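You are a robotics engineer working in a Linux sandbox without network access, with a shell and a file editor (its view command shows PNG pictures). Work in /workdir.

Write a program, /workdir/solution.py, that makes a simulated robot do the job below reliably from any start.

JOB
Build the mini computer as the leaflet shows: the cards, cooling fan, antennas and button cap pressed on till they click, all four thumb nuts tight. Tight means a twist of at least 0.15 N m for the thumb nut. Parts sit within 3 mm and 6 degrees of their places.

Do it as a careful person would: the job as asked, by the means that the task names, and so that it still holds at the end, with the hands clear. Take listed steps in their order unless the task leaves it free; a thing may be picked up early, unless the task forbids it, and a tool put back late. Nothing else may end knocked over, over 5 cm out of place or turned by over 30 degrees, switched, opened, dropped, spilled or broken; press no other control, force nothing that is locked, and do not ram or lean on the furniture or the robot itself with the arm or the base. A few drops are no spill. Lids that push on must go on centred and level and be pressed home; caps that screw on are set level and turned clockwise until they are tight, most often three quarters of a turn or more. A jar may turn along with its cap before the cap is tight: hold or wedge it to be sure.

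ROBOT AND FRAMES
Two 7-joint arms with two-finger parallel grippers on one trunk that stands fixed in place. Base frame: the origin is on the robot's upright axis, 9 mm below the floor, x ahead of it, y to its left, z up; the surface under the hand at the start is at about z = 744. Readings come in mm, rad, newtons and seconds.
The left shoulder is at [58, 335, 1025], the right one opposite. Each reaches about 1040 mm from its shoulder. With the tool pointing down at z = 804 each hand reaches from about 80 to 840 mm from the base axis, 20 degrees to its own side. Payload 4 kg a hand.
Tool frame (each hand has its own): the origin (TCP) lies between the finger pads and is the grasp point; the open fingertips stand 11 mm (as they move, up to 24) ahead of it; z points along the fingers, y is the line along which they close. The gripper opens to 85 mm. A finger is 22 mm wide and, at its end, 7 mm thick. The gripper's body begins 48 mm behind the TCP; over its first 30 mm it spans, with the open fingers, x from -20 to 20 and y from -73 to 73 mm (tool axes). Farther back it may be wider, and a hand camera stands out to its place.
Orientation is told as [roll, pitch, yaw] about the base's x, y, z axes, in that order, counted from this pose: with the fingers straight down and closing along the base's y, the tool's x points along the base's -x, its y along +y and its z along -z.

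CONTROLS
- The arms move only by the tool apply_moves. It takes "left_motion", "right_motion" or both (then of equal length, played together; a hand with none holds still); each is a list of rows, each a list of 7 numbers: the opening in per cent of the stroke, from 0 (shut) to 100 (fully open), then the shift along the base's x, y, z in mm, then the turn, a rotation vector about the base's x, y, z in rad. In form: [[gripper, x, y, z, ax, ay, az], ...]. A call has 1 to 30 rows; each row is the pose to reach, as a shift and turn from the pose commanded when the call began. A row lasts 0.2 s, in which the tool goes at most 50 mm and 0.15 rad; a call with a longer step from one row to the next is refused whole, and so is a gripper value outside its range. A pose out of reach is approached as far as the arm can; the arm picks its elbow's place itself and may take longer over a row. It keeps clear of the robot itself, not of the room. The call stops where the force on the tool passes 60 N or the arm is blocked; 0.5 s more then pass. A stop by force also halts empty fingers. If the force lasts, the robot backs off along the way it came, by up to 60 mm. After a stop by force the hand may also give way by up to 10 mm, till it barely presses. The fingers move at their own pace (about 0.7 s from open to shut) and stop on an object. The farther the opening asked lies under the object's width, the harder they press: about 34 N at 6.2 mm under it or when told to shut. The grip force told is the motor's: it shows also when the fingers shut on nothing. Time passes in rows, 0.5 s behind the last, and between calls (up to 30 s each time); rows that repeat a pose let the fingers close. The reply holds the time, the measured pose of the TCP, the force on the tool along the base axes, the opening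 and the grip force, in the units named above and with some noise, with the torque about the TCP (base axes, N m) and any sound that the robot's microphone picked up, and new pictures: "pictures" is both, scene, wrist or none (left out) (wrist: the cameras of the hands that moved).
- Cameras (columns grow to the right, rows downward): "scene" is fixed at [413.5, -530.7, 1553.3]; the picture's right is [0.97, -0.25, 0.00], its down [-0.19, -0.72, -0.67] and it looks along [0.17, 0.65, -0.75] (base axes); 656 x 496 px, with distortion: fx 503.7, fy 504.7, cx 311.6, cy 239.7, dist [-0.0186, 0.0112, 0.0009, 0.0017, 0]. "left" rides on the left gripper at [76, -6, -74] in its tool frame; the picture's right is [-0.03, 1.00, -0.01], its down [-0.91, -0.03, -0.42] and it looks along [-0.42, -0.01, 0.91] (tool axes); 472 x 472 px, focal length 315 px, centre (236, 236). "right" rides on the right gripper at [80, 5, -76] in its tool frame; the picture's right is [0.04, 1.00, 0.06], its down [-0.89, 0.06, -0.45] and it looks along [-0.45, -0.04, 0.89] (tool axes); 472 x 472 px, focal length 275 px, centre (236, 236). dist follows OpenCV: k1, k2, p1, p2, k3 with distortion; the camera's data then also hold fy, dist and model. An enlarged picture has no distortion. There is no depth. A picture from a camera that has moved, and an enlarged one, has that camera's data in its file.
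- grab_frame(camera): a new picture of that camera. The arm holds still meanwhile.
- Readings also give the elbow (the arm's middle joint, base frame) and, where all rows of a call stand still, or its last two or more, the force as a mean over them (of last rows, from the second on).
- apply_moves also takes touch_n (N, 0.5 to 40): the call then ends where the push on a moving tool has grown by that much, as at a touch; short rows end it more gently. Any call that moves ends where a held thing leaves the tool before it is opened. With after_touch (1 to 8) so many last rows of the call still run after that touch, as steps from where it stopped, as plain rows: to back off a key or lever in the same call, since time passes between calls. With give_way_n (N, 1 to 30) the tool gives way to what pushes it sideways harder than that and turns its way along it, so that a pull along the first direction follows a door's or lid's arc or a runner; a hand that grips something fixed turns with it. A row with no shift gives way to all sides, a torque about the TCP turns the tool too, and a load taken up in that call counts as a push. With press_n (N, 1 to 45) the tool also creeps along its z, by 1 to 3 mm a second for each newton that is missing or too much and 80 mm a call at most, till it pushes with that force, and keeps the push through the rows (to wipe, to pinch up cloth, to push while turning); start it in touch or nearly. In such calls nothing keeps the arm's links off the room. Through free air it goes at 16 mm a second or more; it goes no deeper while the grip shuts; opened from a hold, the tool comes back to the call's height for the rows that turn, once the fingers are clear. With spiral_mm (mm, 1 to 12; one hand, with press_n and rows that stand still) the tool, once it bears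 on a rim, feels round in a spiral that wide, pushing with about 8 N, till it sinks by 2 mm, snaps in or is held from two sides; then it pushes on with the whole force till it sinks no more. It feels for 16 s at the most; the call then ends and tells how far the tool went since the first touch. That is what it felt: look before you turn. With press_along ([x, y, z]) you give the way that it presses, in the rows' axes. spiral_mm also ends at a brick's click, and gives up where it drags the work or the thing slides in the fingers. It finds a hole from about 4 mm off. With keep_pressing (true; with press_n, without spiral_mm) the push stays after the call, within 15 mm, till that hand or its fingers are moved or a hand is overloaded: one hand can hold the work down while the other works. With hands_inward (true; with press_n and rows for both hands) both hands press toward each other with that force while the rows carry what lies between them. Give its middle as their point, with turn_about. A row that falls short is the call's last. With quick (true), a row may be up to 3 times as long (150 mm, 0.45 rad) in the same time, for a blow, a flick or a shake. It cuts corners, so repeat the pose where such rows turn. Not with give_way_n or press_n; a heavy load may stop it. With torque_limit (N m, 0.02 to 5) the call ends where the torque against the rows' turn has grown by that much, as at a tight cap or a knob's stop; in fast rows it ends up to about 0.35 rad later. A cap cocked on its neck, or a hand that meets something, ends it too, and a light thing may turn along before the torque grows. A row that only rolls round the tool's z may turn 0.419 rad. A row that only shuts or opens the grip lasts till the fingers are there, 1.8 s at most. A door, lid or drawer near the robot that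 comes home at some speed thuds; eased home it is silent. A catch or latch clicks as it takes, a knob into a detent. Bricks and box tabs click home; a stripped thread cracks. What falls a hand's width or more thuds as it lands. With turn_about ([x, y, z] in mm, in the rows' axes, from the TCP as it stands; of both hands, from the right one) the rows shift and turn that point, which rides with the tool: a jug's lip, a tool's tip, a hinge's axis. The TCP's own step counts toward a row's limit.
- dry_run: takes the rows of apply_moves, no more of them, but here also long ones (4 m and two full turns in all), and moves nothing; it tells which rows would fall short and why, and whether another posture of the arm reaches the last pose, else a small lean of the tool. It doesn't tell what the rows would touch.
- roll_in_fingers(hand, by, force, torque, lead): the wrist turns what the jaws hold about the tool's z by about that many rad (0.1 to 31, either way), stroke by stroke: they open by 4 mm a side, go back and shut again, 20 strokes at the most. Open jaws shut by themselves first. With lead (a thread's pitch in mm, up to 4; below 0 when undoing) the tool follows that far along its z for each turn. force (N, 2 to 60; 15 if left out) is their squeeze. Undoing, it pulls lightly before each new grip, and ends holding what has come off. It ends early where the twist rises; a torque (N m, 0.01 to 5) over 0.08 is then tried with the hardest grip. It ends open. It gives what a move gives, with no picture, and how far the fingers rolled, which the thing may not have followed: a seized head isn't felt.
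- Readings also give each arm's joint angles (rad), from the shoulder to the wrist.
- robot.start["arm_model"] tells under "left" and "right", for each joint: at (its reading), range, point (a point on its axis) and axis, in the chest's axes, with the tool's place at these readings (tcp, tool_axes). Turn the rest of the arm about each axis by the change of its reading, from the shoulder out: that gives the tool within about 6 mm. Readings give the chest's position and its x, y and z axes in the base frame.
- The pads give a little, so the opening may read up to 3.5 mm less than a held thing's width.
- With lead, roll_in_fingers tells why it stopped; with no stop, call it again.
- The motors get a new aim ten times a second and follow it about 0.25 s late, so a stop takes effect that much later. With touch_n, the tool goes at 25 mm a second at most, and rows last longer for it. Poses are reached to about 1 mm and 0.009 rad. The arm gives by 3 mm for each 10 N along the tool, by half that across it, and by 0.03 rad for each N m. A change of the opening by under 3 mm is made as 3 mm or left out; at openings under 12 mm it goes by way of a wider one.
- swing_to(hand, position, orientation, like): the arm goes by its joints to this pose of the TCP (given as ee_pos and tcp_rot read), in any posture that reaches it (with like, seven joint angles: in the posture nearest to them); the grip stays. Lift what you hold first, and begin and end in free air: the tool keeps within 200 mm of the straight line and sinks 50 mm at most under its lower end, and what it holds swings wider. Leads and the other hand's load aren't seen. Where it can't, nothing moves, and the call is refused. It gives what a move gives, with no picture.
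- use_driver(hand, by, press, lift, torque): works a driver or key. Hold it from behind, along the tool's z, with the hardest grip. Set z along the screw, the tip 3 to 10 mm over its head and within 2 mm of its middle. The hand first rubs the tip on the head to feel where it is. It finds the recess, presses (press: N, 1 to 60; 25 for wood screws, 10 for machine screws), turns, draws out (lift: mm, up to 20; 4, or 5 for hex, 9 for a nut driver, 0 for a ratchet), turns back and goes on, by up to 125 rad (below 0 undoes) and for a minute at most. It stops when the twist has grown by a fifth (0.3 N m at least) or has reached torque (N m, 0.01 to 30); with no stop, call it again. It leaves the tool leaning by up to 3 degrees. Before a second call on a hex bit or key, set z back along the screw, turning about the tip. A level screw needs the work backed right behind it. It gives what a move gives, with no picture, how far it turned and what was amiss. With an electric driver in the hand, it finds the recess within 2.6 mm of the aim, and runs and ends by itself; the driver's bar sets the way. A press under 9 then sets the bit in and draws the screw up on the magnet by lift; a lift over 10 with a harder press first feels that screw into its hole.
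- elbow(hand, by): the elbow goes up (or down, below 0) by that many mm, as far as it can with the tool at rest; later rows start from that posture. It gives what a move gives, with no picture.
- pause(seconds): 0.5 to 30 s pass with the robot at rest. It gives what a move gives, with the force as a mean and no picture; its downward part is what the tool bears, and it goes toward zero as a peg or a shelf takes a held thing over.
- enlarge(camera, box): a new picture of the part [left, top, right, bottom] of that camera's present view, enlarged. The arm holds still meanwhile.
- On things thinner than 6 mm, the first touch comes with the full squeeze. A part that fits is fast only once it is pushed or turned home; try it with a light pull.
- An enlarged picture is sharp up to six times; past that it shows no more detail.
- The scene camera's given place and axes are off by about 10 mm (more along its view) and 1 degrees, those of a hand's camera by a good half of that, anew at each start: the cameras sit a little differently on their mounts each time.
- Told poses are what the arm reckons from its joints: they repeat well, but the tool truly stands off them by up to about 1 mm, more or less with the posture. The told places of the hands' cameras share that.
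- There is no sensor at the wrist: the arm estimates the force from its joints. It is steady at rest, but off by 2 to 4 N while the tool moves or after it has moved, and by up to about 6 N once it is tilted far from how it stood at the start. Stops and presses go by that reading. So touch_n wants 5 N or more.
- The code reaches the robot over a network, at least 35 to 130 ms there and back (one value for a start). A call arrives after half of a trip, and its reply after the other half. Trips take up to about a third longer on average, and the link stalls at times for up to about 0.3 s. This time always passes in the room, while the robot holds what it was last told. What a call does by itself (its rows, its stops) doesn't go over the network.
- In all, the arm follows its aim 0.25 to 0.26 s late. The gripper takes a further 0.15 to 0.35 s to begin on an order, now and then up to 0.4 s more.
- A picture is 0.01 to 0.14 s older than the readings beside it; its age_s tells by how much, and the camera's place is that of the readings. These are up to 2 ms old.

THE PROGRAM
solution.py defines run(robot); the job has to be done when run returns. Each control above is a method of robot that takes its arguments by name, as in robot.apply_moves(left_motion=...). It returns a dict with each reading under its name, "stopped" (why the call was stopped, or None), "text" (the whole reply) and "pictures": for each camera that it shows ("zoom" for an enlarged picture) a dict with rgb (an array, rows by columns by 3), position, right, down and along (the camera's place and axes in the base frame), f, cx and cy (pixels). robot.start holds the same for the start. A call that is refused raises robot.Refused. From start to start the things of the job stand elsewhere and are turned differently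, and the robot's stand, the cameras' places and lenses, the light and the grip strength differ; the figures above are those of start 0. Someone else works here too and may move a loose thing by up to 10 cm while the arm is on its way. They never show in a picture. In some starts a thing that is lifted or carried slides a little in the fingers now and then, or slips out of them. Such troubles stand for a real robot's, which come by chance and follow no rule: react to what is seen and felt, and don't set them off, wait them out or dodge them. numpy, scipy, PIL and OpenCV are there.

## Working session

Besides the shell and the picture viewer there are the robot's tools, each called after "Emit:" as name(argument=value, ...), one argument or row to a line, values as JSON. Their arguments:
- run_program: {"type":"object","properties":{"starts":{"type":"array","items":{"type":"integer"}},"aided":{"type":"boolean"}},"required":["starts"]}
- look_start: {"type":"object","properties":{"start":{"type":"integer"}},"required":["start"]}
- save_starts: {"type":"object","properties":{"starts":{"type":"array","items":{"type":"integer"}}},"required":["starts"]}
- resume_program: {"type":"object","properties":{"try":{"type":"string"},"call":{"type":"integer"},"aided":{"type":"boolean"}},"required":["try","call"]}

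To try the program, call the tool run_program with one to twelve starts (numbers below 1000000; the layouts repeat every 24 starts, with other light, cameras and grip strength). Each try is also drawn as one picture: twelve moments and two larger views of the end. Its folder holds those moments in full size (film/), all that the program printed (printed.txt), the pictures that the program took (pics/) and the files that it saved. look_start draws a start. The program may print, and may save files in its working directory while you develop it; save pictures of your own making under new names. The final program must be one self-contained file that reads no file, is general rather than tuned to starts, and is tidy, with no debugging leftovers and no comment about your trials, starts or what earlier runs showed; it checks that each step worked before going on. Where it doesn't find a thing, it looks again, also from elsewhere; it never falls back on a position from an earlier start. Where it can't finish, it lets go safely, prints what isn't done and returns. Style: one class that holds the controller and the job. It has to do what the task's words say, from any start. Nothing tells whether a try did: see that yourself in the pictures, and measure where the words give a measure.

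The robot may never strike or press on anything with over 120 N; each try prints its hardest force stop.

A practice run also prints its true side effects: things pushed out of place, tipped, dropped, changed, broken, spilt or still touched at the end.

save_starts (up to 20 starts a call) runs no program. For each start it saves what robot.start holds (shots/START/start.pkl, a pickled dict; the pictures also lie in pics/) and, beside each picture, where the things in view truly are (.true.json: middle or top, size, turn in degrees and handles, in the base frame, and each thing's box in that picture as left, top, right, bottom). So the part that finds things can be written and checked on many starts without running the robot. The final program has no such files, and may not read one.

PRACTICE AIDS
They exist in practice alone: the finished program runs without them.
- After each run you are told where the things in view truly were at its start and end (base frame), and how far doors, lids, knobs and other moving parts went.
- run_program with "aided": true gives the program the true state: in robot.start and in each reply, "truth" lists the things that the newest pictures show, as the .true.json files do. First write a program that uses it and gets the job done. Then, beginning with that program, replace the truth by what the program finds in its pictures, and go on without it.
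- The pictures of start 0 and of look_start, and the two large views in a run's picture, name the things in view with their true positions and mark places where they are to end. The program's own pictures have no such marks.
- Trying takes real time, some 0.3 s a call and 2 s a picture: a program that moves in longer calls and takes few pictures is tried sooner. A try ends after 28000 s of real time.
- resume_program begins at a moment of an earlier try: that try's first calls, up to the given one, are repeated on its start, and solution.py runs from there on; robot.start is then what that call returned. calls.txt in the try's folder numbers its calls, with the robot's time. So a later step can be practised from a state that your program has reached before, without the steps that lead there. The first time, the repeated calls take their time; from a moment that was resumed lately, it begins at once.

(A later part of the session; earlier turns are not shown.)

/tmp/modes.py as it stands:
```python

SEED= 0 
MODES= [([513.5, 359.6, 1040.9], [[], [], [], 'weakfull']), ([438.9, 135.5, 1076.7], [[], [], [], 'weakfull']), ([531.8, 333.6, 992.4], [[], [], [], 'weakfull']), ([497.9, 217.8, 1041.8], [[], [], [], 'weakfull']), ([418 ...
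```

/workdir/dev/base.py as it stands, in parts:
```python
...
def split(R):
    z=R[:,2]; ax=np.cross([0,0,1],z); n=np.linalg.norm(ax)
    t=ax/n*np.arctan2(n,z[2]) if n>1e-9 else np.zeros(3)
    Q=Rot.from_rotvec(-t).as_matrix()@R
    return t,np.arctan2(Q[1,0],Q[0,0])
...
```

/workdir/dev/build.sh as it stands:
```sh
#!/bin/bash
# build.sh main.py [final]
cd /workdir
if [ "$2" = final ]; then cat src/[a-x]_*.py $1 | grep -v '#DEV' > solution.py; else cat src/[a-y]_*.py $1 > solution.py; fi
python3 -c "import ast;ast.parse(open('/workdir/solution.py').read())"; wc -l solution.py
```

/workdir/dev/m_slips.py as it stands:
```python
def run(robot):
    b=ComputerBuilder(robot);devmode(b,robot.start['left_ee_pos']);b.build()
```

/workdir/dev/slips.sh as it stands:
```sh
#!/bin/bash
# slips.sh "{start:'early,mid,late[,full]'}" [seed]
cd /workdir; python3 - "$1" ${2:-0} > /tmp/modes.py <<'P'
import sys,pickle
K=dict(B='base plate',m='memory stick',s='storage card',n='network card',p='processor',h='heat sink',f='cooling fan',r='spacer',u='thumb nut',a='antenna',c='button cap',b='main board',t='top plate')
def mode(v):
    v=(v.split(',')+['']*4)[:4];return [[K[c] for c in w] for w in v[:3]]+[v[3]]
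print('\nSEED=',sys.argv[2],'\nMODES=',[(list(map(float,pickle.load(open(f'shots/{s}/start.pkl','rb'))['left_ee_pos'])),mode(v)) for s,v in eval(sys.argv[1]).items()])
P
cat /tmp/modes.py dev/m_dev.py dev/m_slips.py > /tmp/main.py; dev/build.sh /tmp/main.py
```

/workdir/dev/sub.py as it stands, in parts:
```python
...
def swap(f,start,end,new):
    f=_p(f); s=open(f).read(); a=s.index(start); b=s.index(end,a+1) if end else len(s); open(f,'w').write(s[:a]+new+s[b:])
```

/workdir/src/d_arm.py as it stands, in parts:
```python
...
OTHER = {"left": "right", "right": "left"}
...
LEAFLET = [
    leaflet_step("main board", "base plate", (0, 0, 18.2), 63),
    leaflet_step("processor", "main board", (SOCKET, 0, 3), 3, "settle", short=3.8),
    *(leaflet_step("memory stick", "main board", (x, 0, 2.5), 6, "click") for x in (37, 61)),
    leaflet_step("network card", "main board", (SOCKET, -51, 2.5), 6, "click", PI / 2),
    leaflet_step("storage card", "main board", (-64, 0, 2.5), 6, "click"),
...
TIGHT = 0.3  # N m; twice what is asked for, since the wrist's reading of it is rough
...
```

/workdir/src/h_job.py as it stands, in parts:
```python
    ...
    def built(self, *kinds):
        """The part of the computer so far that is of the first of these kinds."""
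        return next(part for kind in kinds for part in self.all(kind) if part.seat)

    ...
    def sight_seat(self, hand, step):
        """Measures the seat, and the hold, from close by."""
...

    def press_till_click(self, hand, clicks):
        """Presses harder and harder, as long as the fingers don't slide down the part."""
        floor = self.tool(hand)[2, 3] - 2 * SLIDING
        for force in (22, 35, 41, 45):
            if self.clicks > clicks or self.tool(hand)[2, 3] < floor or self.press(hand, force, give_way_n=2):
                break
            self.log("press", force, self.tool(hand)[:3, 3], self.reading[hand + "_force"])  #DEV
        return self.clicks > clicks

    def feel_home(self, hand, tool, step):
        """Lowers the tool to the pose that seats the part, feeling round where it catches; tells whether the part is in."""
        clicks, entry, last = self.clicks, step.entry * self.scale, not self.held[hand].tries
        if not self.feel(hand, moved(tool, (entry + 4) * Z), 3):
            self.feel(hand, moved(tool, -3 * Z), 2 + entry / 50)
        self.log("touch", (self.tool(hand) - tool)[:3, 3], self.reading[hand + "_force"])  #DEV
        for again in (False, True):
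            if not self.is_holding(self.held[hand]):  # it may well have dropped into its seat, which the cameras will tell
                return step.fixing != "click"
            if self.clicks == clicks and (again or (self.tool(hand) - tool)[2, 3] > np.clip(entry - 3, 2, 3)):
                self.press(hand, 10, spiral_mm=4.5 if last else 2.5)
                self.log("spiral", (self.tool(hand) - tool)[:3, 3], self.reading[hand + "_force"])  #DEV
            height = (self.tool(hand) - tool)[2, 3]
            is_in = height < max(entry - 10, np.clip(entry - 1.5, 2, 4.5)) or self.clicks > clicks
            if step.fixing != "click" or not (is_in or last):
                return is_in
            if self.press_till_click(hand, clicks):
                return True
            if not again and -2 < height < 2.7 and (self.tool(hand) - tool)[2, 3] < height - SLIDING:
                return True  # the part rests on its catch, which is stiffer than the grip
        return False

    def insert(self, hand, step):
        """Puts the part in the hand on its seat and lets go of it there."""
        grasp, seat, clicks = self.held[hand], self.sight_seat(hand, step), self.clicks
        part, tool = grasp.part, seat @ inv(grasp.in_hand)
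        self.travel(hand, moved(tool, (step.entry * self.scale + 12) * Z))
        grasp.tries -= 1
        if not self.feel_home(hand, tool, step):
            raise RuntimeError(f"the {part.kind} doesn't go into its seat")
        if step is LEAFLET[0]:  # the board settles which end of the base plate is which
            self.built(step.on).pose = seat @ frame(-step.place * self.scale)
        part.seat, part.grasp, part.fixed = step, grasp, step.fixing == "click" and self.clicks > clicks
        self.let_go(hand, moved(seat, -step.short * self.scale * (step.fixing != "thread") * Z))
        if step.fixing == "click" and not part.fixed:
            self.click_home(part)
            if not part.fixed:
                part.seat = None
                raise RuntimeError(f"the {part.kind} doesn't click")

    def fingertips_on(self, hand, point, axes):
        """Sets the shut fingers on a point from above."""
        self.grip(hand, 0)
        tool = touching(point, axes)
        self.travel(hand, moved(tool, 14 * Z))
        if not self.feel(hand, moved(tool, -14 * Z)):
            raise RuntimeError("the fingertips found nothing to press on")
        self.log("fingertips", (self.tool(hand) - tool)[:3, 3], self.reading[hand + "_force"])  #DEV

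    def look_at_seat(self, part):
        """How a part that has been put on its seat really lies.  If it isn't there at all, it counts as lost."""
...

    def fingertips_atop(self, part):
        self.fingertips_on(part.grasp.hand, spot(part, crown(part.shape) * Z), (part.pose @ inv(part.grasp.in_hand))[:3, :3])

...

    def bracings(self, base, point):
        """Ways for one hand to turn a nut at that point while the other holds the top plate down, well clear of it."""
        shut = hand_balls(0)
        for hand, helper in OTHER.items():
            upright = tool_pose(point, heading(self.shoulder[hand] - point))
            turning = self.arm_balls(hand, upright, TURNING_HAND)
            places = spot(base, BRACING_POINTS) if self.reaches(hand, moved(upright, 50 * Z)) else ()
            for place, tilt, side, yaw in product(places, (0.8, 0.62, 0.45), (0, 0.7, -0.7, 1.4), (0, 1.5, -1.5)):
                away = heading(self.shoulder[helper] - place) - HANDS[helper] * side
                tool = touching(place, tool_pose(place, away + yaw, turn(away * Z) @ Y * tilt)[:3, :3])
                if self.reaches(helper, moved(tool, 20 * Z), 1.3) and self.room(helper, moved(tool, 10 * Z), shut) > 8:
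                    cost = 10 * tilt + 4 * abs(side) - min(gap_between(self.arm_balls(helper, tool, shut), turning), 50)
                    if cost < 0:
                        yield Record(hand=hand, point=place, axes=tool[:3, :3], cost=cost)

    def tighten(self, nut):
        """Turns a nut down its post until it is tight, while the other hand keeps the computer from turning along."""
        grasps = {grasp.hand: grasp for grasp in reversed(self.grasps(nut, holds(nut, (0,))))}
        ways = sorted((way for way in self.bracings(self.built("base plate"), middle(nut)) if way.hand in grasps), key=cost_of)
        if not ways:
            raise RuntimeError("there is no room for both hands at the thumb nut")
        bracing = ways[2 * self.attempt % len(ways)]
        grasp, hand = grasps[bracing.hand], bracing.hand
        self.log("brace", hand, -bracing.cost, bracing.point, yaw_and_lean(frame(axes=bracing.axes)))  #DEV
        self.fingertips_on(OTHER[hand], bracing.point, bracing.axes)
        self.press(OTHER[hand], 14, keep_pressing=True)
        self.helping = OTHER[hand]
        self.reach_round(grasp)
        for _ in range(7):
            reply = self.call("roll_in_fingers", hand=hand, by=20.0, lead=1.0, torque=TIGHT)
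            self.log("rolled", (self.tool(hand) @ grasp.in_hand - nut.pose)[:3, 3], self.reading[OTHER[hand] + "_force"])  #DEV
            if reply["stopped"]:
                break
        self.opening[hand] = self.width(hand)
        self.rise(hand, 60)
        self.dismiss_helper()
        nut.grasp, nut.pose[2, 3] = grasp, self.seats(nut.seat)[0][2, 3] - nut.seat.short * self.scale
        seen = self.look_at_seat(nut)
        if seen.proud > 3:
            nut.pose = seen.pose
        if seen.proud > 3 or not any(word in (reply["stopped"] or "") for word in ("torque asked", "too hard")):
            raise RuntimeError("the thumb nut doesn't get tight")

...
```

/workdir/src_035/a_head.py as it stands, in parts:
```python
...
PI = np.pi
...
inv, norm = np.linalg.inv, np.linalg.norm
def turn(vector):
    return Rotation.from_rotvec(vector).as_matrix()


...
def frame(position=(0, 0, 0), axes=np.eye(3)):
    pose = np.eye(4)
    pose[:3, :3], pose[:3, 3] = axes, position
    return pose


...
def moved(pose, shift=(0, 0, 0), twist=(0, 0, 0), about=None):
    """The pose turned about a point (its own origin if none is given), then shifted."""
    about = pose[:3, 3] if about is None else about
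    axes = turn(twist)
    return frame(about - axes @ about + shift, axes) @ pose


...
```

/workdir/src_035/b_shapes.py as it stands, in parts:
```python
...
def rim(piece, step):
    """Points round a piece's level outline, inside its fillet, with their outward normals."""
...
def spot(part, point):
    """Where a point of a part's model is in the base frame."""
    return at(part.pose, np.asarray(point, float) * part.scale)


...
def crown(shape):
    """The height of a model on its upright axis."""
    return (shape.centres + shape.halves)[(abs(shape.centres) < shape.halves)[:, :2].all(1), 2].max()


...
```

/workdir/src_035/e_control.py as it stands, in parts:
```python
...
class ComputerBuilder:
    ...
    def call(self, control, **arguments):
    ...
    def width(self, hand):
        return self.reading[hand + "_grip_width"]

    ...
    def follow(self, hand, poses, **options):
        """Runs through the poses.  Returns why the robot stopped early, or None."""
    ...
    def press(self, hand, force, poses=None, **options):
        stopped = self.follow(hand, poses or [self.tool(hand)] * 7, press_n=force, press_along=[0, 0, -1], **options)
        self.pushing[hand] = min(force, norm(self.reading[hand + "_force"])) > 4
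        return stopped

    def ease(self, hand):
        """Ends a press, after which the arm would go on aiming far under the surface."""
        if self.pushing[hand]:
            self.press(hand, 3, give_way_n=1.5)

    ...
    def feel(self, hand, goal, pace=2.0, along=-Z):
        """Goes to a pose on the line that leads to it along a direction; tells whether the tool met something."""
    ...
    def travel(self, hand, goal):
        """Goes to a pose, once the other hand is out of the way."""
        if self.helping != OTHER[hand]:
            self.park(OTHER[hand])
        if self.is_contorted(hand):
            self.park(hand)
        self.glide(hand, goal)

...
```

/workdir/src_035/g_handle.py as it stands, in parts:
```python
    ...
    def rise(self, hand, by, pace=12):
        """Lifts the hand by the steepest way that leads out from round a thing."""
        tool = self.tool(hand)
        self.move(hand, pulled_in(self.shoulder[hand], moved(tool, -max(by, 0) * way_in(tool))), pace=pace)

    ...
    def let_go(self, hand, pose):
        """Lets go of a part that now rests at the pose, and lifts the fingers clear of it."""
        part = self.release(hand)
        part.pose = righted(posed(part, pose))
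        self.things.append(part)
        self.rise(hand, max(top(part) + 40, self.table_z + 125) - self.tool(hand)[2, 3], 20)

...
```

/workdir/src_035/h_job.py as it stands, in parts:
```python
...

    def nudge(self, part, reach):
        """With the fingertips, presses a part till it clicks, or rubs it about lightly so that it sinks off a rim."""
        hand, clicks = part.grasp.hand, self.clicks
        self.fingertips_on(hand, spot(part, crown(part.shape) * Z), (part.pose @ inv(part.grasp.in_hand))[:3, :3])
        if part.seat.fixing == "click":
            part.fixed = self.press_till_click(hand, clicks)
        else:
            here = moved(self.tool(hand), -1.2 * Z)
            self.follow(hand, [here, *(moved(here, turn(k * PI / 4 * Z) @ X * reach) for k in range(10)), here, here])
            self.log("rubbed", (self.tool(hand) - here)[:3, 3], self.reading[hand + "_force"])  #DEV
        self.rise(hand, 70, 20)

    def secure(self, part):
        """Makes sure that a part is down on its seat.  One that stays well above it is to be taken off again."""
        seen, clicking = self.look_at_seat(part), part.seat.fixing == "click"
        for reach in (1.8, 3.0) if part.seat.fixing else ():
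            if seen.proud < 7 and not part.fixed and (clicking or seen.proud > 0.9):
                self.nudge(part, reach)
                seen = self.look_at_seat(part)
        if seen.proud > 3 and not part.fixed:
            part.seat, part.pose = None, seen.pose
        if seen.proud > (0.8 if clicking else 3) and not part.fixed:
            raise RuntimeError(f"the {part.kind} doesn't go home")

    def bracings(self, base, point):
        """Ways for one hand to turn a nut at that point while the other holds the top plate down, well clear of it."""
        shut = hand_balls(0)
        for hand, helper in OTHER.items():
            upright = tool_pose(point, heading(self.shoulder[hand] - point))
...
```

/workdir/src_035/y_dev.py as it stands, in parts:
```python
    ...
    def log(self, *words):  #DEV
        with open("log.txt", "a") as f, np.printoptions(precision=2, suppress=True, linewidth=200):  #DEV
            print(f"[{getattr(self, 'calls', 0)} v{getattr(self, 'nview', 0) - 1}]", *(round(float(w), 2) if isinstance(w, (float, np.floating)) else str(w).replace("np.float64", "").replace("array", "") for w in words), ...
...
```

```bash
cd /workdir; cat > dev/rol.py <<'E'
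import re,sys,glob
num=lambda s:list(map(float,re.findall(r'-?\d[\d.]*(?:e[-+]?\d+)?',s)))
for f in sorted(glob.glob('/workdir/runs/%s/log.txt'%sys.argv[1])):
    s=''
    for l in open(f):
        m=re.match(r'\[(\d+) v\S+ (.*)',l)
        if not m: continue
        t=m[2]
        if t.startswith('brace'): s+='\n   '+t[6];on=1
        if t.startswith('roll_in'): s+=' | %.0f'%num(t.split('fingers rolled:')[1])[0]+('*' if 'asked' in t else 'H' if 'too hard' in t else '?' if 'stopped' in t else '')
        if t.startswith('rolled'): v=num(t);s+=' %.1f,%.1f,%.1f'%tuple(v[:3])
        if t.startswith('work top') and s and on: on=0;s+='  => %.1f,%.1f,%.1f'%tuple(num(t)[:3])
    print(f.split('/')[-2][-3:],s)
E
python3 dev/rol.py '037_*'; grep -n "def reach_round" -A16 src/g_handle.py; dev/lg.sh 037_start362 214 224
```

```text
360 
   l | 16 0.6,0.2,-3.2 | 16 -0.0,-0.0,-4.6 | 12* 0.4,0.3,-5.9  => 1.2,1.1,-0.2
   r | 16 0.4,-0.0,-3.3 | 16 0.5,0.3,-6.5 | 10 0.8,-0.7,-7.3 | 1* -2.4,-0.0,-7.2  => 0.1,1.7,-2.3
   r | 16 0.6,-0.2,-2.5 | 16 1.2,-0.0,-3.3 | 15* 2.6,4.3,-7.8  => 0.9,1.9,-2.3
   l | 16 0.9,0.8,-2.6 | 16 -0.5,2.5,-4.0 | 12 -1.0,-1.4,-6.1 | 1* -3.5,-3.6,-5.6  => -0.4,-3.2,-4.5
362 
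   r | 16 0.2,0.1,-2.2 | 16 1.2,-0.6,-4.7 | 2* -2.0,-1.6,-4.0  => -0.9,-2.3,-1.2
   l | 16 -0.9,-0.2,-0.7 | 16 -2.5,-0.4,-0.9 | 3* -1.2,-1.2,-0.9  => -0.1,0.1,-0.0
   l | 16 0.8,-1.1,-0.6 | 13 -0.1,-0.5,-2.5 | 7* 0.5,-0.6,-2.1  => 0.7,0.9,0.2
   r | 16 0.7,0.9,-2.6 | 13 1.0,0.9,-5.0 | 5* -1.9,-0.6,-6.2  => -1.1,0.4,-1.5
364 
   l | 16 1.1,0.8,-3.0 | 16 0.3,0.7,-5.8 | 11 0.8,1.0,-8.2 | 2* 0.6,1.2,-8.2  => 1.8,2.0,0.1
   r | 16 0.2,-0.8,-1.6 | 16 1.0,-2.3,-2.4 | 11 -0.1,-0.8,-3.0 | 0* 0.3,-0.9,-3.3  => -0.4,0.2,-0.7
   l | 16 0.5,1.4,-3.2 | 16 0.4,1.5,-8.2 | 12 1.1,1.2,-8.7 | 1* 1.0,0.7,-8.8  => 2.3,1.9,0.7
   l | 16 3.9,1.1,-1.6 | 16 2.8,0.9,-4.0 | 12* 3.6,0.9,-5.2  => 2.6,-0.4,1.0
366 
368 
   l | 16 -1.1,1.6,-0.9 | 16 -1.1,1.0,-3.7 | 7H -1.3,1.1,-4.0  => 0.2,1.5,0.4
   r | 16 -0.8,-0.4,-2.0 | 16 -0.5,-0.1,-4.3 | 9* -0.6,-0.4,-5.7  => 0.4,-1.0,-0.8
   r | 16 -2.7,4.0,-0.9 | 16 -3.0,4.2,-2.4 | 10* -3.9,4.5,-3.9  => -1.3,2.2,-1.8
   l | 15 -0.6,0.0,-1.9 | 16 -0.5,-0.4,-4.9 | 9 -0.8,0.6,-6.6 | 2* -0.1,1.2,-6.9  => -0.1,0.9,-0.2
370 
   l | 16 0.8,0.8,-2.0 | 16 -0.3,0.7,-2.9 | 13 0.1,0.9,-4.7 | 2* 0.3,0.8,-4.2  => 1.0,1.6,-0.2
   r | 16 0.4,0.5,-1.7 | 16 -0.1,0.1,-4.0 | 14 -0.4,0.5,-4.2 | 1* -1.9,1.0,-3.9  => 0.3,0.2,-1.7
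   l | 16 0.3,0.7,-2.6 | 16 1.3,1.0,-4.3 | 16 0.9,2.4,-6.1 | 3* 0.6,3.8,-5.3  => 1.6,2.3,-0.9
   r | 15 -0.1,-0.1,-2.3 | 16 0.7,0.1,-4.0 | 13* 0.7,-0.3,-8.8  => 1.8,-0.9,0.4
373 
483 
   l | 16 -0.5,-0.1,-3.3 | 12 -0.1,0.4,-5.3 | 5* -0.2,0.3,-4.9  => 0.9,0.4,0.3
   r | 16 -1.0,0.5,-1.0 | 13 -1.3,0.3,-2.8 | 4* -1.4,0.1,-2.8  => -0.4,-0.3,-0.6
   r | 16 -1.0,-0.4,-1.2 | 16 -0.4,-0.5,-3.0 | 4* -0.6,0.3,-3.9  => 0.1,-1.8,-1.2
   l | 16 0.9,0.2,-2.9 | 16 1.3,0.6,-4.4 | 3* 0.6,0.6,-5.8  => 1.8,0.7,-0.2
485 
   r | 16 -2.5,0.5,-2.5 | 16 -3.3,-1.0,-5.0 | 13 -2.6,0.4,-7.8 | 3* -4.2,-1.3,-8.3  => -0.3,0.1,-2.2
   l | 16 -1.9,-1.5,-1.1 | 13 -0.5,-0.3,-1.3 | 13 -0.2,-0.3,-3.6 | 3* -0.0,-0.9,-4.0  => 0.1,-0.6,-0.8
   l | 15 -0.8,-0.2,-0.9 | 13 -1.4,-0.7,-1.9 | 13 -2.2,-0.1,-4.2 | 7* -2.1,0.1,-3.8  => -1.3,0.1,0.3
   r | 16 1.2,0.6,-3.0 | 16 1.4,0.9,-6.4 | 11 1.4,0.2,-8.8 | 2* 1.4,0.8,-8.2  => 1.2,1.4,0.2
489 
   l | 16 0.3,-0.4,-2.1 | 16 -0.0,0.9,-3.5 | 10 0.7,1.0,-5.1 | 2* 2.4,2.1,-5.7  => -0.4,1.0,-1.0
   r | 15 0.8,-0.8,-1.7 | 16 0.9,-1.6,-5.2 | 10* 0.3,-2.8,-6.3  => 1.2,-2.0,-1.1
   r | 16 -0.2,-0.1,-0.8 | 16 -0.9,-0.1,-3.2 | 12H -1.7,-0.2,-4.6  => 0.3,-0.7,-1.3
   l | 15 1.2,2.9,-2.2 | 16 2.9,2.9,-5.0 | 12 2.5,3.0,-6.2 | 0* 1.5,3.7,-6.4  => -1.2,1.6,0.3
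492 
   l | 16 1.2,-0.4,-3.5 | 16 1.0,-0.6,-5.2 | 11 -0.5,-0.7,-5.1 | 0* -0.8,-0.6,-6.0  => 0.9,0.6,0.5
   r | 16 0.8,0.3,0.1 | 13 0.7,-0.5,-0.1 | 13 0.9,-0.2,0.2 | 2* 0.2,-1.9,0.7  => 1.0,1.0,-2.5
   r | 16 1.7,-0.2,0.6 | 13 1.4,0.4,1.8 | 13 1.7,0.1,1.2 | 3? 4.2,1.2,5.2  => 1.9,-0.5,-0.5
   r | 1* -2.0,0.6,0.0  => -0.4,-0.7,-2.1
   l | 15 0.2,2.0,-0.1 | 16 -0.7,1.6,-1.4 | 13 0.8,1.8,-3.5 | 0* 0.6,1.5,-2.5  => 1.1,2.0,-0.2
494 
   l | 16 -0.3,0.6,-1.3 | 16 -0.4,0.8,-2.0 | 14 -0.6,0.9,-3.7 | 2* -1.0,1.1,-3.0  => 0.2,1.6,0.5
   r | 16 -0.3,-0.4,-2.8 | 16 -0.3,-0.5,-6.0 | 13 -1.2,-1.0,-7.0 | 3* -0.5,-1.5,-7.6  => -0.3,-0.9,-0.6
   r | 16 -0.6,0.0,-3.2 | 16 -0.4,-0.5,-5.5 | 16 -0.3,-0.5,-8.7 | 3* 0.2,0.2,-8.6  => 0.5,-0.7,-0.1
   l | 16 0.3,-0.0,-1.9 | 16 0.4,0.2,-3.5 | 14* 0.2,0.3,-4.2  => 1.4,0.8,-0.1
145:    def reach_round(self, grasp):
146-        """Lowers the open fingers round a part."""
147-        part, hand, tool = grasp.part, grasp.hand, grasp.part.pose @ inv(grasp.in_hand)
148-        along, part.balked = way_in(tool), (*part.balked, tool)
149-        self.grip(hand, grasp.width + SLACK)
150-        self.travel(hand, pulled_in(self.shoulder[hand], moved(tool, (min((corners(part) - tool[:3, 3]) @ along) - 36) * along)))
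151-        if not self.feel(hand, moved(tool, -6 * along), 5, along):
152-            self.feel(hand, moved(tool, 2 * (not grasp.tries) * along), 2, along)
153-        if (tool - self.tool(hand))[:3, 3] @ along > 2:
154-            raise RuntimeError(f"the fingers met something beside the {part.kind}")
155-
156-    def take(self, grasp):
157-        """Picks a part up, or takes it out of the other hand."""
158-        part, hand = grasp.part, grasp.hand
159-        if not self.held[OTHER[hand]]:
160-            self.examine(grasp)
161-        self.reach_round(grasp)
[215 v63] touch [0.56 0.45 1.06] [-1.6, -0.6, 9.6]
[220 v63] fingertips [0.4  0.28 0.53] [-0.2, 1.5, 2.8]
[221 v63] apply_moves heard: snap | stopped in row 5 (right hand): the force on the tool passed its limit at 62 N (the readings are from after the stop); the commanded po
[223 v63] ===== heat sink
[223 v63] plan left 2 0.12 [685.59 352.98 734.58] -2.33 [0. 0. 0.] 47.62
```

```bash
cd /workdir/dev; cat > e.py <<'E'
from sub import *
swap('h_job','    def press_till_click','    def feel_home','''    def press_till_click(self, hand, clicks):
        for force in (22, 35, 41, 45):
            if self.clicks > clicks or self.press(hand, force, give_way_n=2):
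                break
            self.log("press", force, self.tool(hand)[:3, 3], self.reading[hand + "_force"])  #DEV
        return self.clicks > clicks

''')
swap('h_job','    def insert','    def fingertips_on','''    def insert(self, hand, step):
        """Puts the part in the hand on its seat and lets go of it there."""
        grasp, seat, clicks = self.held[hand], self.sight_seat(hand, step), self.clicks
        part, tool = grasp.part, seat @ inv(grasp.in_hand)
        self.travel(hand, moved(tool, (step.entry * self.scale + 12) * Z))
        grasp.tries -= 1
        is_in = self.feel_home(hand, tool, step)
        self.ease(hand)  # a part that was cocked may click only now
        if not is_in and self.clicks == clicks:
            raise RuntimeError(f"the {part.kind} doesn't go into its seat")
        if step is LEAFLET[0]:  # the board settles which end of the base plate is which
            self.built(step.on).pose = seat @ frame(-step.place * self.scale)
        part.seat, part.grasp, part.clicks_before = step, grasp, clicks
        self.let_go(hand, moved(seat, -step.short * self.scale * (step.fixing != "thread") * Z))
        part.fixed = step.fixing == "click" and self.clicks > clicks

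''')
swap('h_job','    def fingertips_atop','    def bracings','''    def nudge(self, part, reach):
        """With the fingertips, presses and rocks a part till it clicks, or rubs it lightly so that it sinks off a rim."""
        hand, clicks, clicking = part.grasp.hand, self.clicks, part.seat.fixing == "click"
        self.fingertips_on(hand, spot(part, crown(part.shape) * Z), (part.pose @ inv(part.grasp.in_hand))[:3, :3])
        here = self.tool(hand)
        circle = [here, *(moved(here, turn(k * PI / 4 * Z) @ X * reach) for k in range(10)), here, here]
        if not clicking:
            self.follow(hand, [moved(pose, -1.2 * Z) for pose in circle])
        elif not self.press_till_click(hand, clicks):
            self.press(hand, 41, [moved(pose, (self.tool(hand) - here)[2, 3] * Z) for pose in circle])
        self.log("rubbed", (self.tool(hand) - here)[:3, 3], self.reading[hand + "_force"])  #DEV
        self.rise(hand, 70, 20)
        part.fixed = clicking and self.clicks > clicks

    def secure(self, part):
        """Makes sure that a part is down on its seat.  One that stays well above it is to be taken off again."""
        seen, clicking = self.look_at_seat(part), part.seat.fixing == "click"
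        for reach in (1.8, 3.0) if part.seat.fixing else ():
            if seen.proud < 7 and not part.fixed and (clicking or seen.proud > 0.9):
                self.nudge(part, reach)
                seen = seen if part.fixed else self.look_at_seat(part)
        is_home = seen.proud < 0.8 and self.clicks > part.clicks_before if clicking else seen.proud < 3
        if seen.proud > 3 and not part.fixed:
            part.seat, part.pose = None, seen.pose
        if not (is_home or part.fixed):
            raise RuntimeError(f"the {part.kind} doesn't go home")

''')
swap('h_job','        for _ in range(7):\n            reply','        self.rise(hand, 60)\n','''        for depth in np.minimum(2.3 * np.arange(1, 8), nut.seat.short * self.scale):
            reply = self.call("roll_in_fingers", hand=hand, by=20.0, lead=1.0, torque=TIGHT)
            self.log("rolled", (self.tool(hand) @ grasp.in_hand - nut.pose)[:3, 3], self.reading[OTHER[hand] + "_force"])  #DEV
            self.opening[hand] = self.width(hand)
            if reply["stopped"]:
                break
            crept = (self.tool(hand) @ grasp.in_hand - nut.pose)[2, 3] + depth  # the fingers work their way up the nut
            if crept > 2:
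                self.feel(hand, moved(self.tool(hand), -crept * Z))
                self.log("lowered", crept, (self.tool(hand) @ grasp.in_hand - nut.pose)[:3, 3])  #DEV
''')
E
python3 e.py; cd ..; grep -n "def rise" -A12 src/e_control.py; grep -h "heard: .*pop" runs/0[23]*/log.txt | wc -l;  grep -h "seated" runs/037*/log.txt runs/02[5-9]*/log.txt | grep "stick\|card\|fan\|anten\|cap" | cut -c1-150 | head; grep -h "look memory\|look antenna" runs/037_start36[268]/log.txt runs/037_start373/log.txt | cut -c1-140 | head -20; grep -n "def measure" -A32 src/c_vision.py; grep -n "def merit" -A4 src/c_vision.py
```

```text
2
[652 v175] seated button cap [-0.03 -0.2  -0.09] 0.0 0.6 0.98 0.21 0.98 0.98
[665 v178] seated button cap [-0.01  0.19  0.41] 0.0 0.61 0.98 0.7 0.98 0.98
[678 v181] seated button cap [0.01 0.25 0.24] 0.0 0.61 0.97 0.82 0.97 0.97
[123 v45] look memory stick [ 1.7  -0.31  0.12] 2.56 0.55 0.75 2.56 0.75 0.66
[148 v50] look memory stick [1.29 0.94 0.26] 0.0 0.54 0.67 0.06 0.67 0.67
[600 v164] look antenna [-0.13  0.21 -0.24] 0.0 0.75 0.99 0.13 1.0 0.99
[630 v169] look antenna [-2.58 -2.55 -0.34] 0.0 0.81 1.0 0.08 1.0 1.0
[682 v183] look antenna [-0.13  0.48  0.31] 0.0 0.74 0.99 0.08 0.99 0.99
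[128 v45] look memory stick [-0.5   0.76  0.27] 0.0 0.48 0.67 1.59 0.67 0.67
[158 v50] look memory stick [-0.81  1.63 -0.85] 6.88 0.4 0.58 6.88 0.58 0.43
[323 v109] look memory stick [-1.61 -0.82 -2.95] 0.0 0.34 0.38 1.6 0.37 0.38
[361 v126] look memory stick [0.41 0.23 0.38] 0.0 0.49 0.7 1.45 0.69 0.7
[126 v45] look memory stick [-0.78  0.89 -1.96] 0.0 0.52 0.59 2.8 0.64 0.59
[151 v50] look memory stick [-0.36  2.45 -0.36] 0.0 0.5 0.54 0.31 0.55 0.54
[633 v173] look antenna [-0.88  1.36 -0.45] 0.0 0.73 0.98 0.16 0.99 0.98
[661 v178] look antenna [-0.52  0.02  1.06] 0.0 0.8 1.0 0.15 1.0 1.0
[684 v183] look antenna [-0.96  1.7  -0.53] 0.0 0.7 0.99 0.08 0.99 0.99
[714 v188] look antenna [-0.21 -0.53  1.1 ] 0.0 0.8 1.0 0.14 1.0 1.0
[133 v46] look memory stick [-0.06 -0.78  0.1 ] 2.89 0.57 0.81 2.89 0.81 0.6
[162 v51] look memory stick [-2.62  0.65  0.1 ] 7.08 0.48 0.57 7.08 0.57 0.35
[324 v110] look memory stick [ 0.6  -1.73 -1.73] 0.0 0.34 0.36 2.91 0.42 0.36
[368 v127] look memory stick [-0.81 -0.29  0.53] 0.0 0.59 0.75 0.15 0.75 0.75
[434 v151] look memory stick [ 0.13  0.08 -0.3 ] 88.26 0.75 0.96 88.26 0.96 0.39
217:def measure(views, part, others):
218-    """A part's pose from close pictures taken from two sides.  It is held to stand level unless it plainly doesn't."""
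219-    swing = 0.08 * (part.kind in FOLDS or slant(part) > 0.3)
220-    starts = [search(views, part, 6, 1.5, swing, others),
221-              at_best_depth(views, search(views[:1], part, 9, 1.5, swing, others), steps(12, 1.0), others)]
222-    free = fit(views, max(starts, key=lambda start: start.score), (3, 3, 3, .06, .06, swing), 2.5, others)
223-    level = posed(free, moved(free.pose, twist=turn_between(free.pose[:3, 2], Z), about=middle(free)))
224-    level = fit(views, level, (3, 3, 3, 0, 0, swing), 1.5, others)
225-    measure.info = (slant(free) * 57.3, free.quality, level.quality)  #DEV
226-    return level if slant(free) < 0.2 and level.quality > free.quality - 0.08 else free
227-
228-
229-def is_overturned(views, part, others):
230-    """Whether the face that should show a part's blades or hole is plain, or the plain one shows them."""
231-    if part.kind not in MARKED_FACES:
232-        return False
233-    (height, half, plain), votes = MARKED_FACES[part.kind], 0
234-    for view, (pose, sign) in product(views, ((part.pose, -1), (overturned(part), 1))):
235-        face = spot(posed(part, pose), list(product(steps(half, 1), steps(half, 1), [height])))
236-        pixels, depths = project(view, face)
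237-        if unit(face.mean(0) - middle(part)) @ unit(view.pose[:3, 3] - middle(part)) > 0.4 \
238-                and in_picture(view, pixels).all() and not hidden(view, face, [*view.blockers, *others]).any():
239-            shrink = 1 + int(0.6 * view.f / depths.mean())
240-            columns, rows = (pixels // shrink + 1).astype(int).T
241-            edginess = (slopes(view, STEEL, shrink)[rows, columns] ** 2).sum(1).mean()
242-            is_overturned.info = [*getattr(is_overturned, "info", [])[-2:], round(float(sign * edginess), 2)]  #DEV
243-            votes += sign * (edginess - plain)
244-    return votes > 0
245-
246-
247-def sighting(view, part):
248-    """A plate as one picture shows it, whatever the error of the camera's mount."""
249-    if not in_picture(view, project(view, middle(part))[0], 20):
213:def merit(part):
214-    return part.score * part.quality
215-
216-
217-def measure(views, part, others):
```

```bash
cd /workdir; dev/slips.sh "{s:',,,weakfull' for s in (362,366,368,373)}" 0; cd dev; timeout 500 python3 dry.py 025_start0 025_start13 2>&1 | tail -5 | cut -c1-200
```

```text
2120 solution.py
025_start0 22.505185842514038
   grasps 8
   aside [380.   80.  728.3] [0. 0. 1.] -0.26 [ 0.16  0.58 -0.  ]
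The computer is built.
025_start13 22.108860969543457
```

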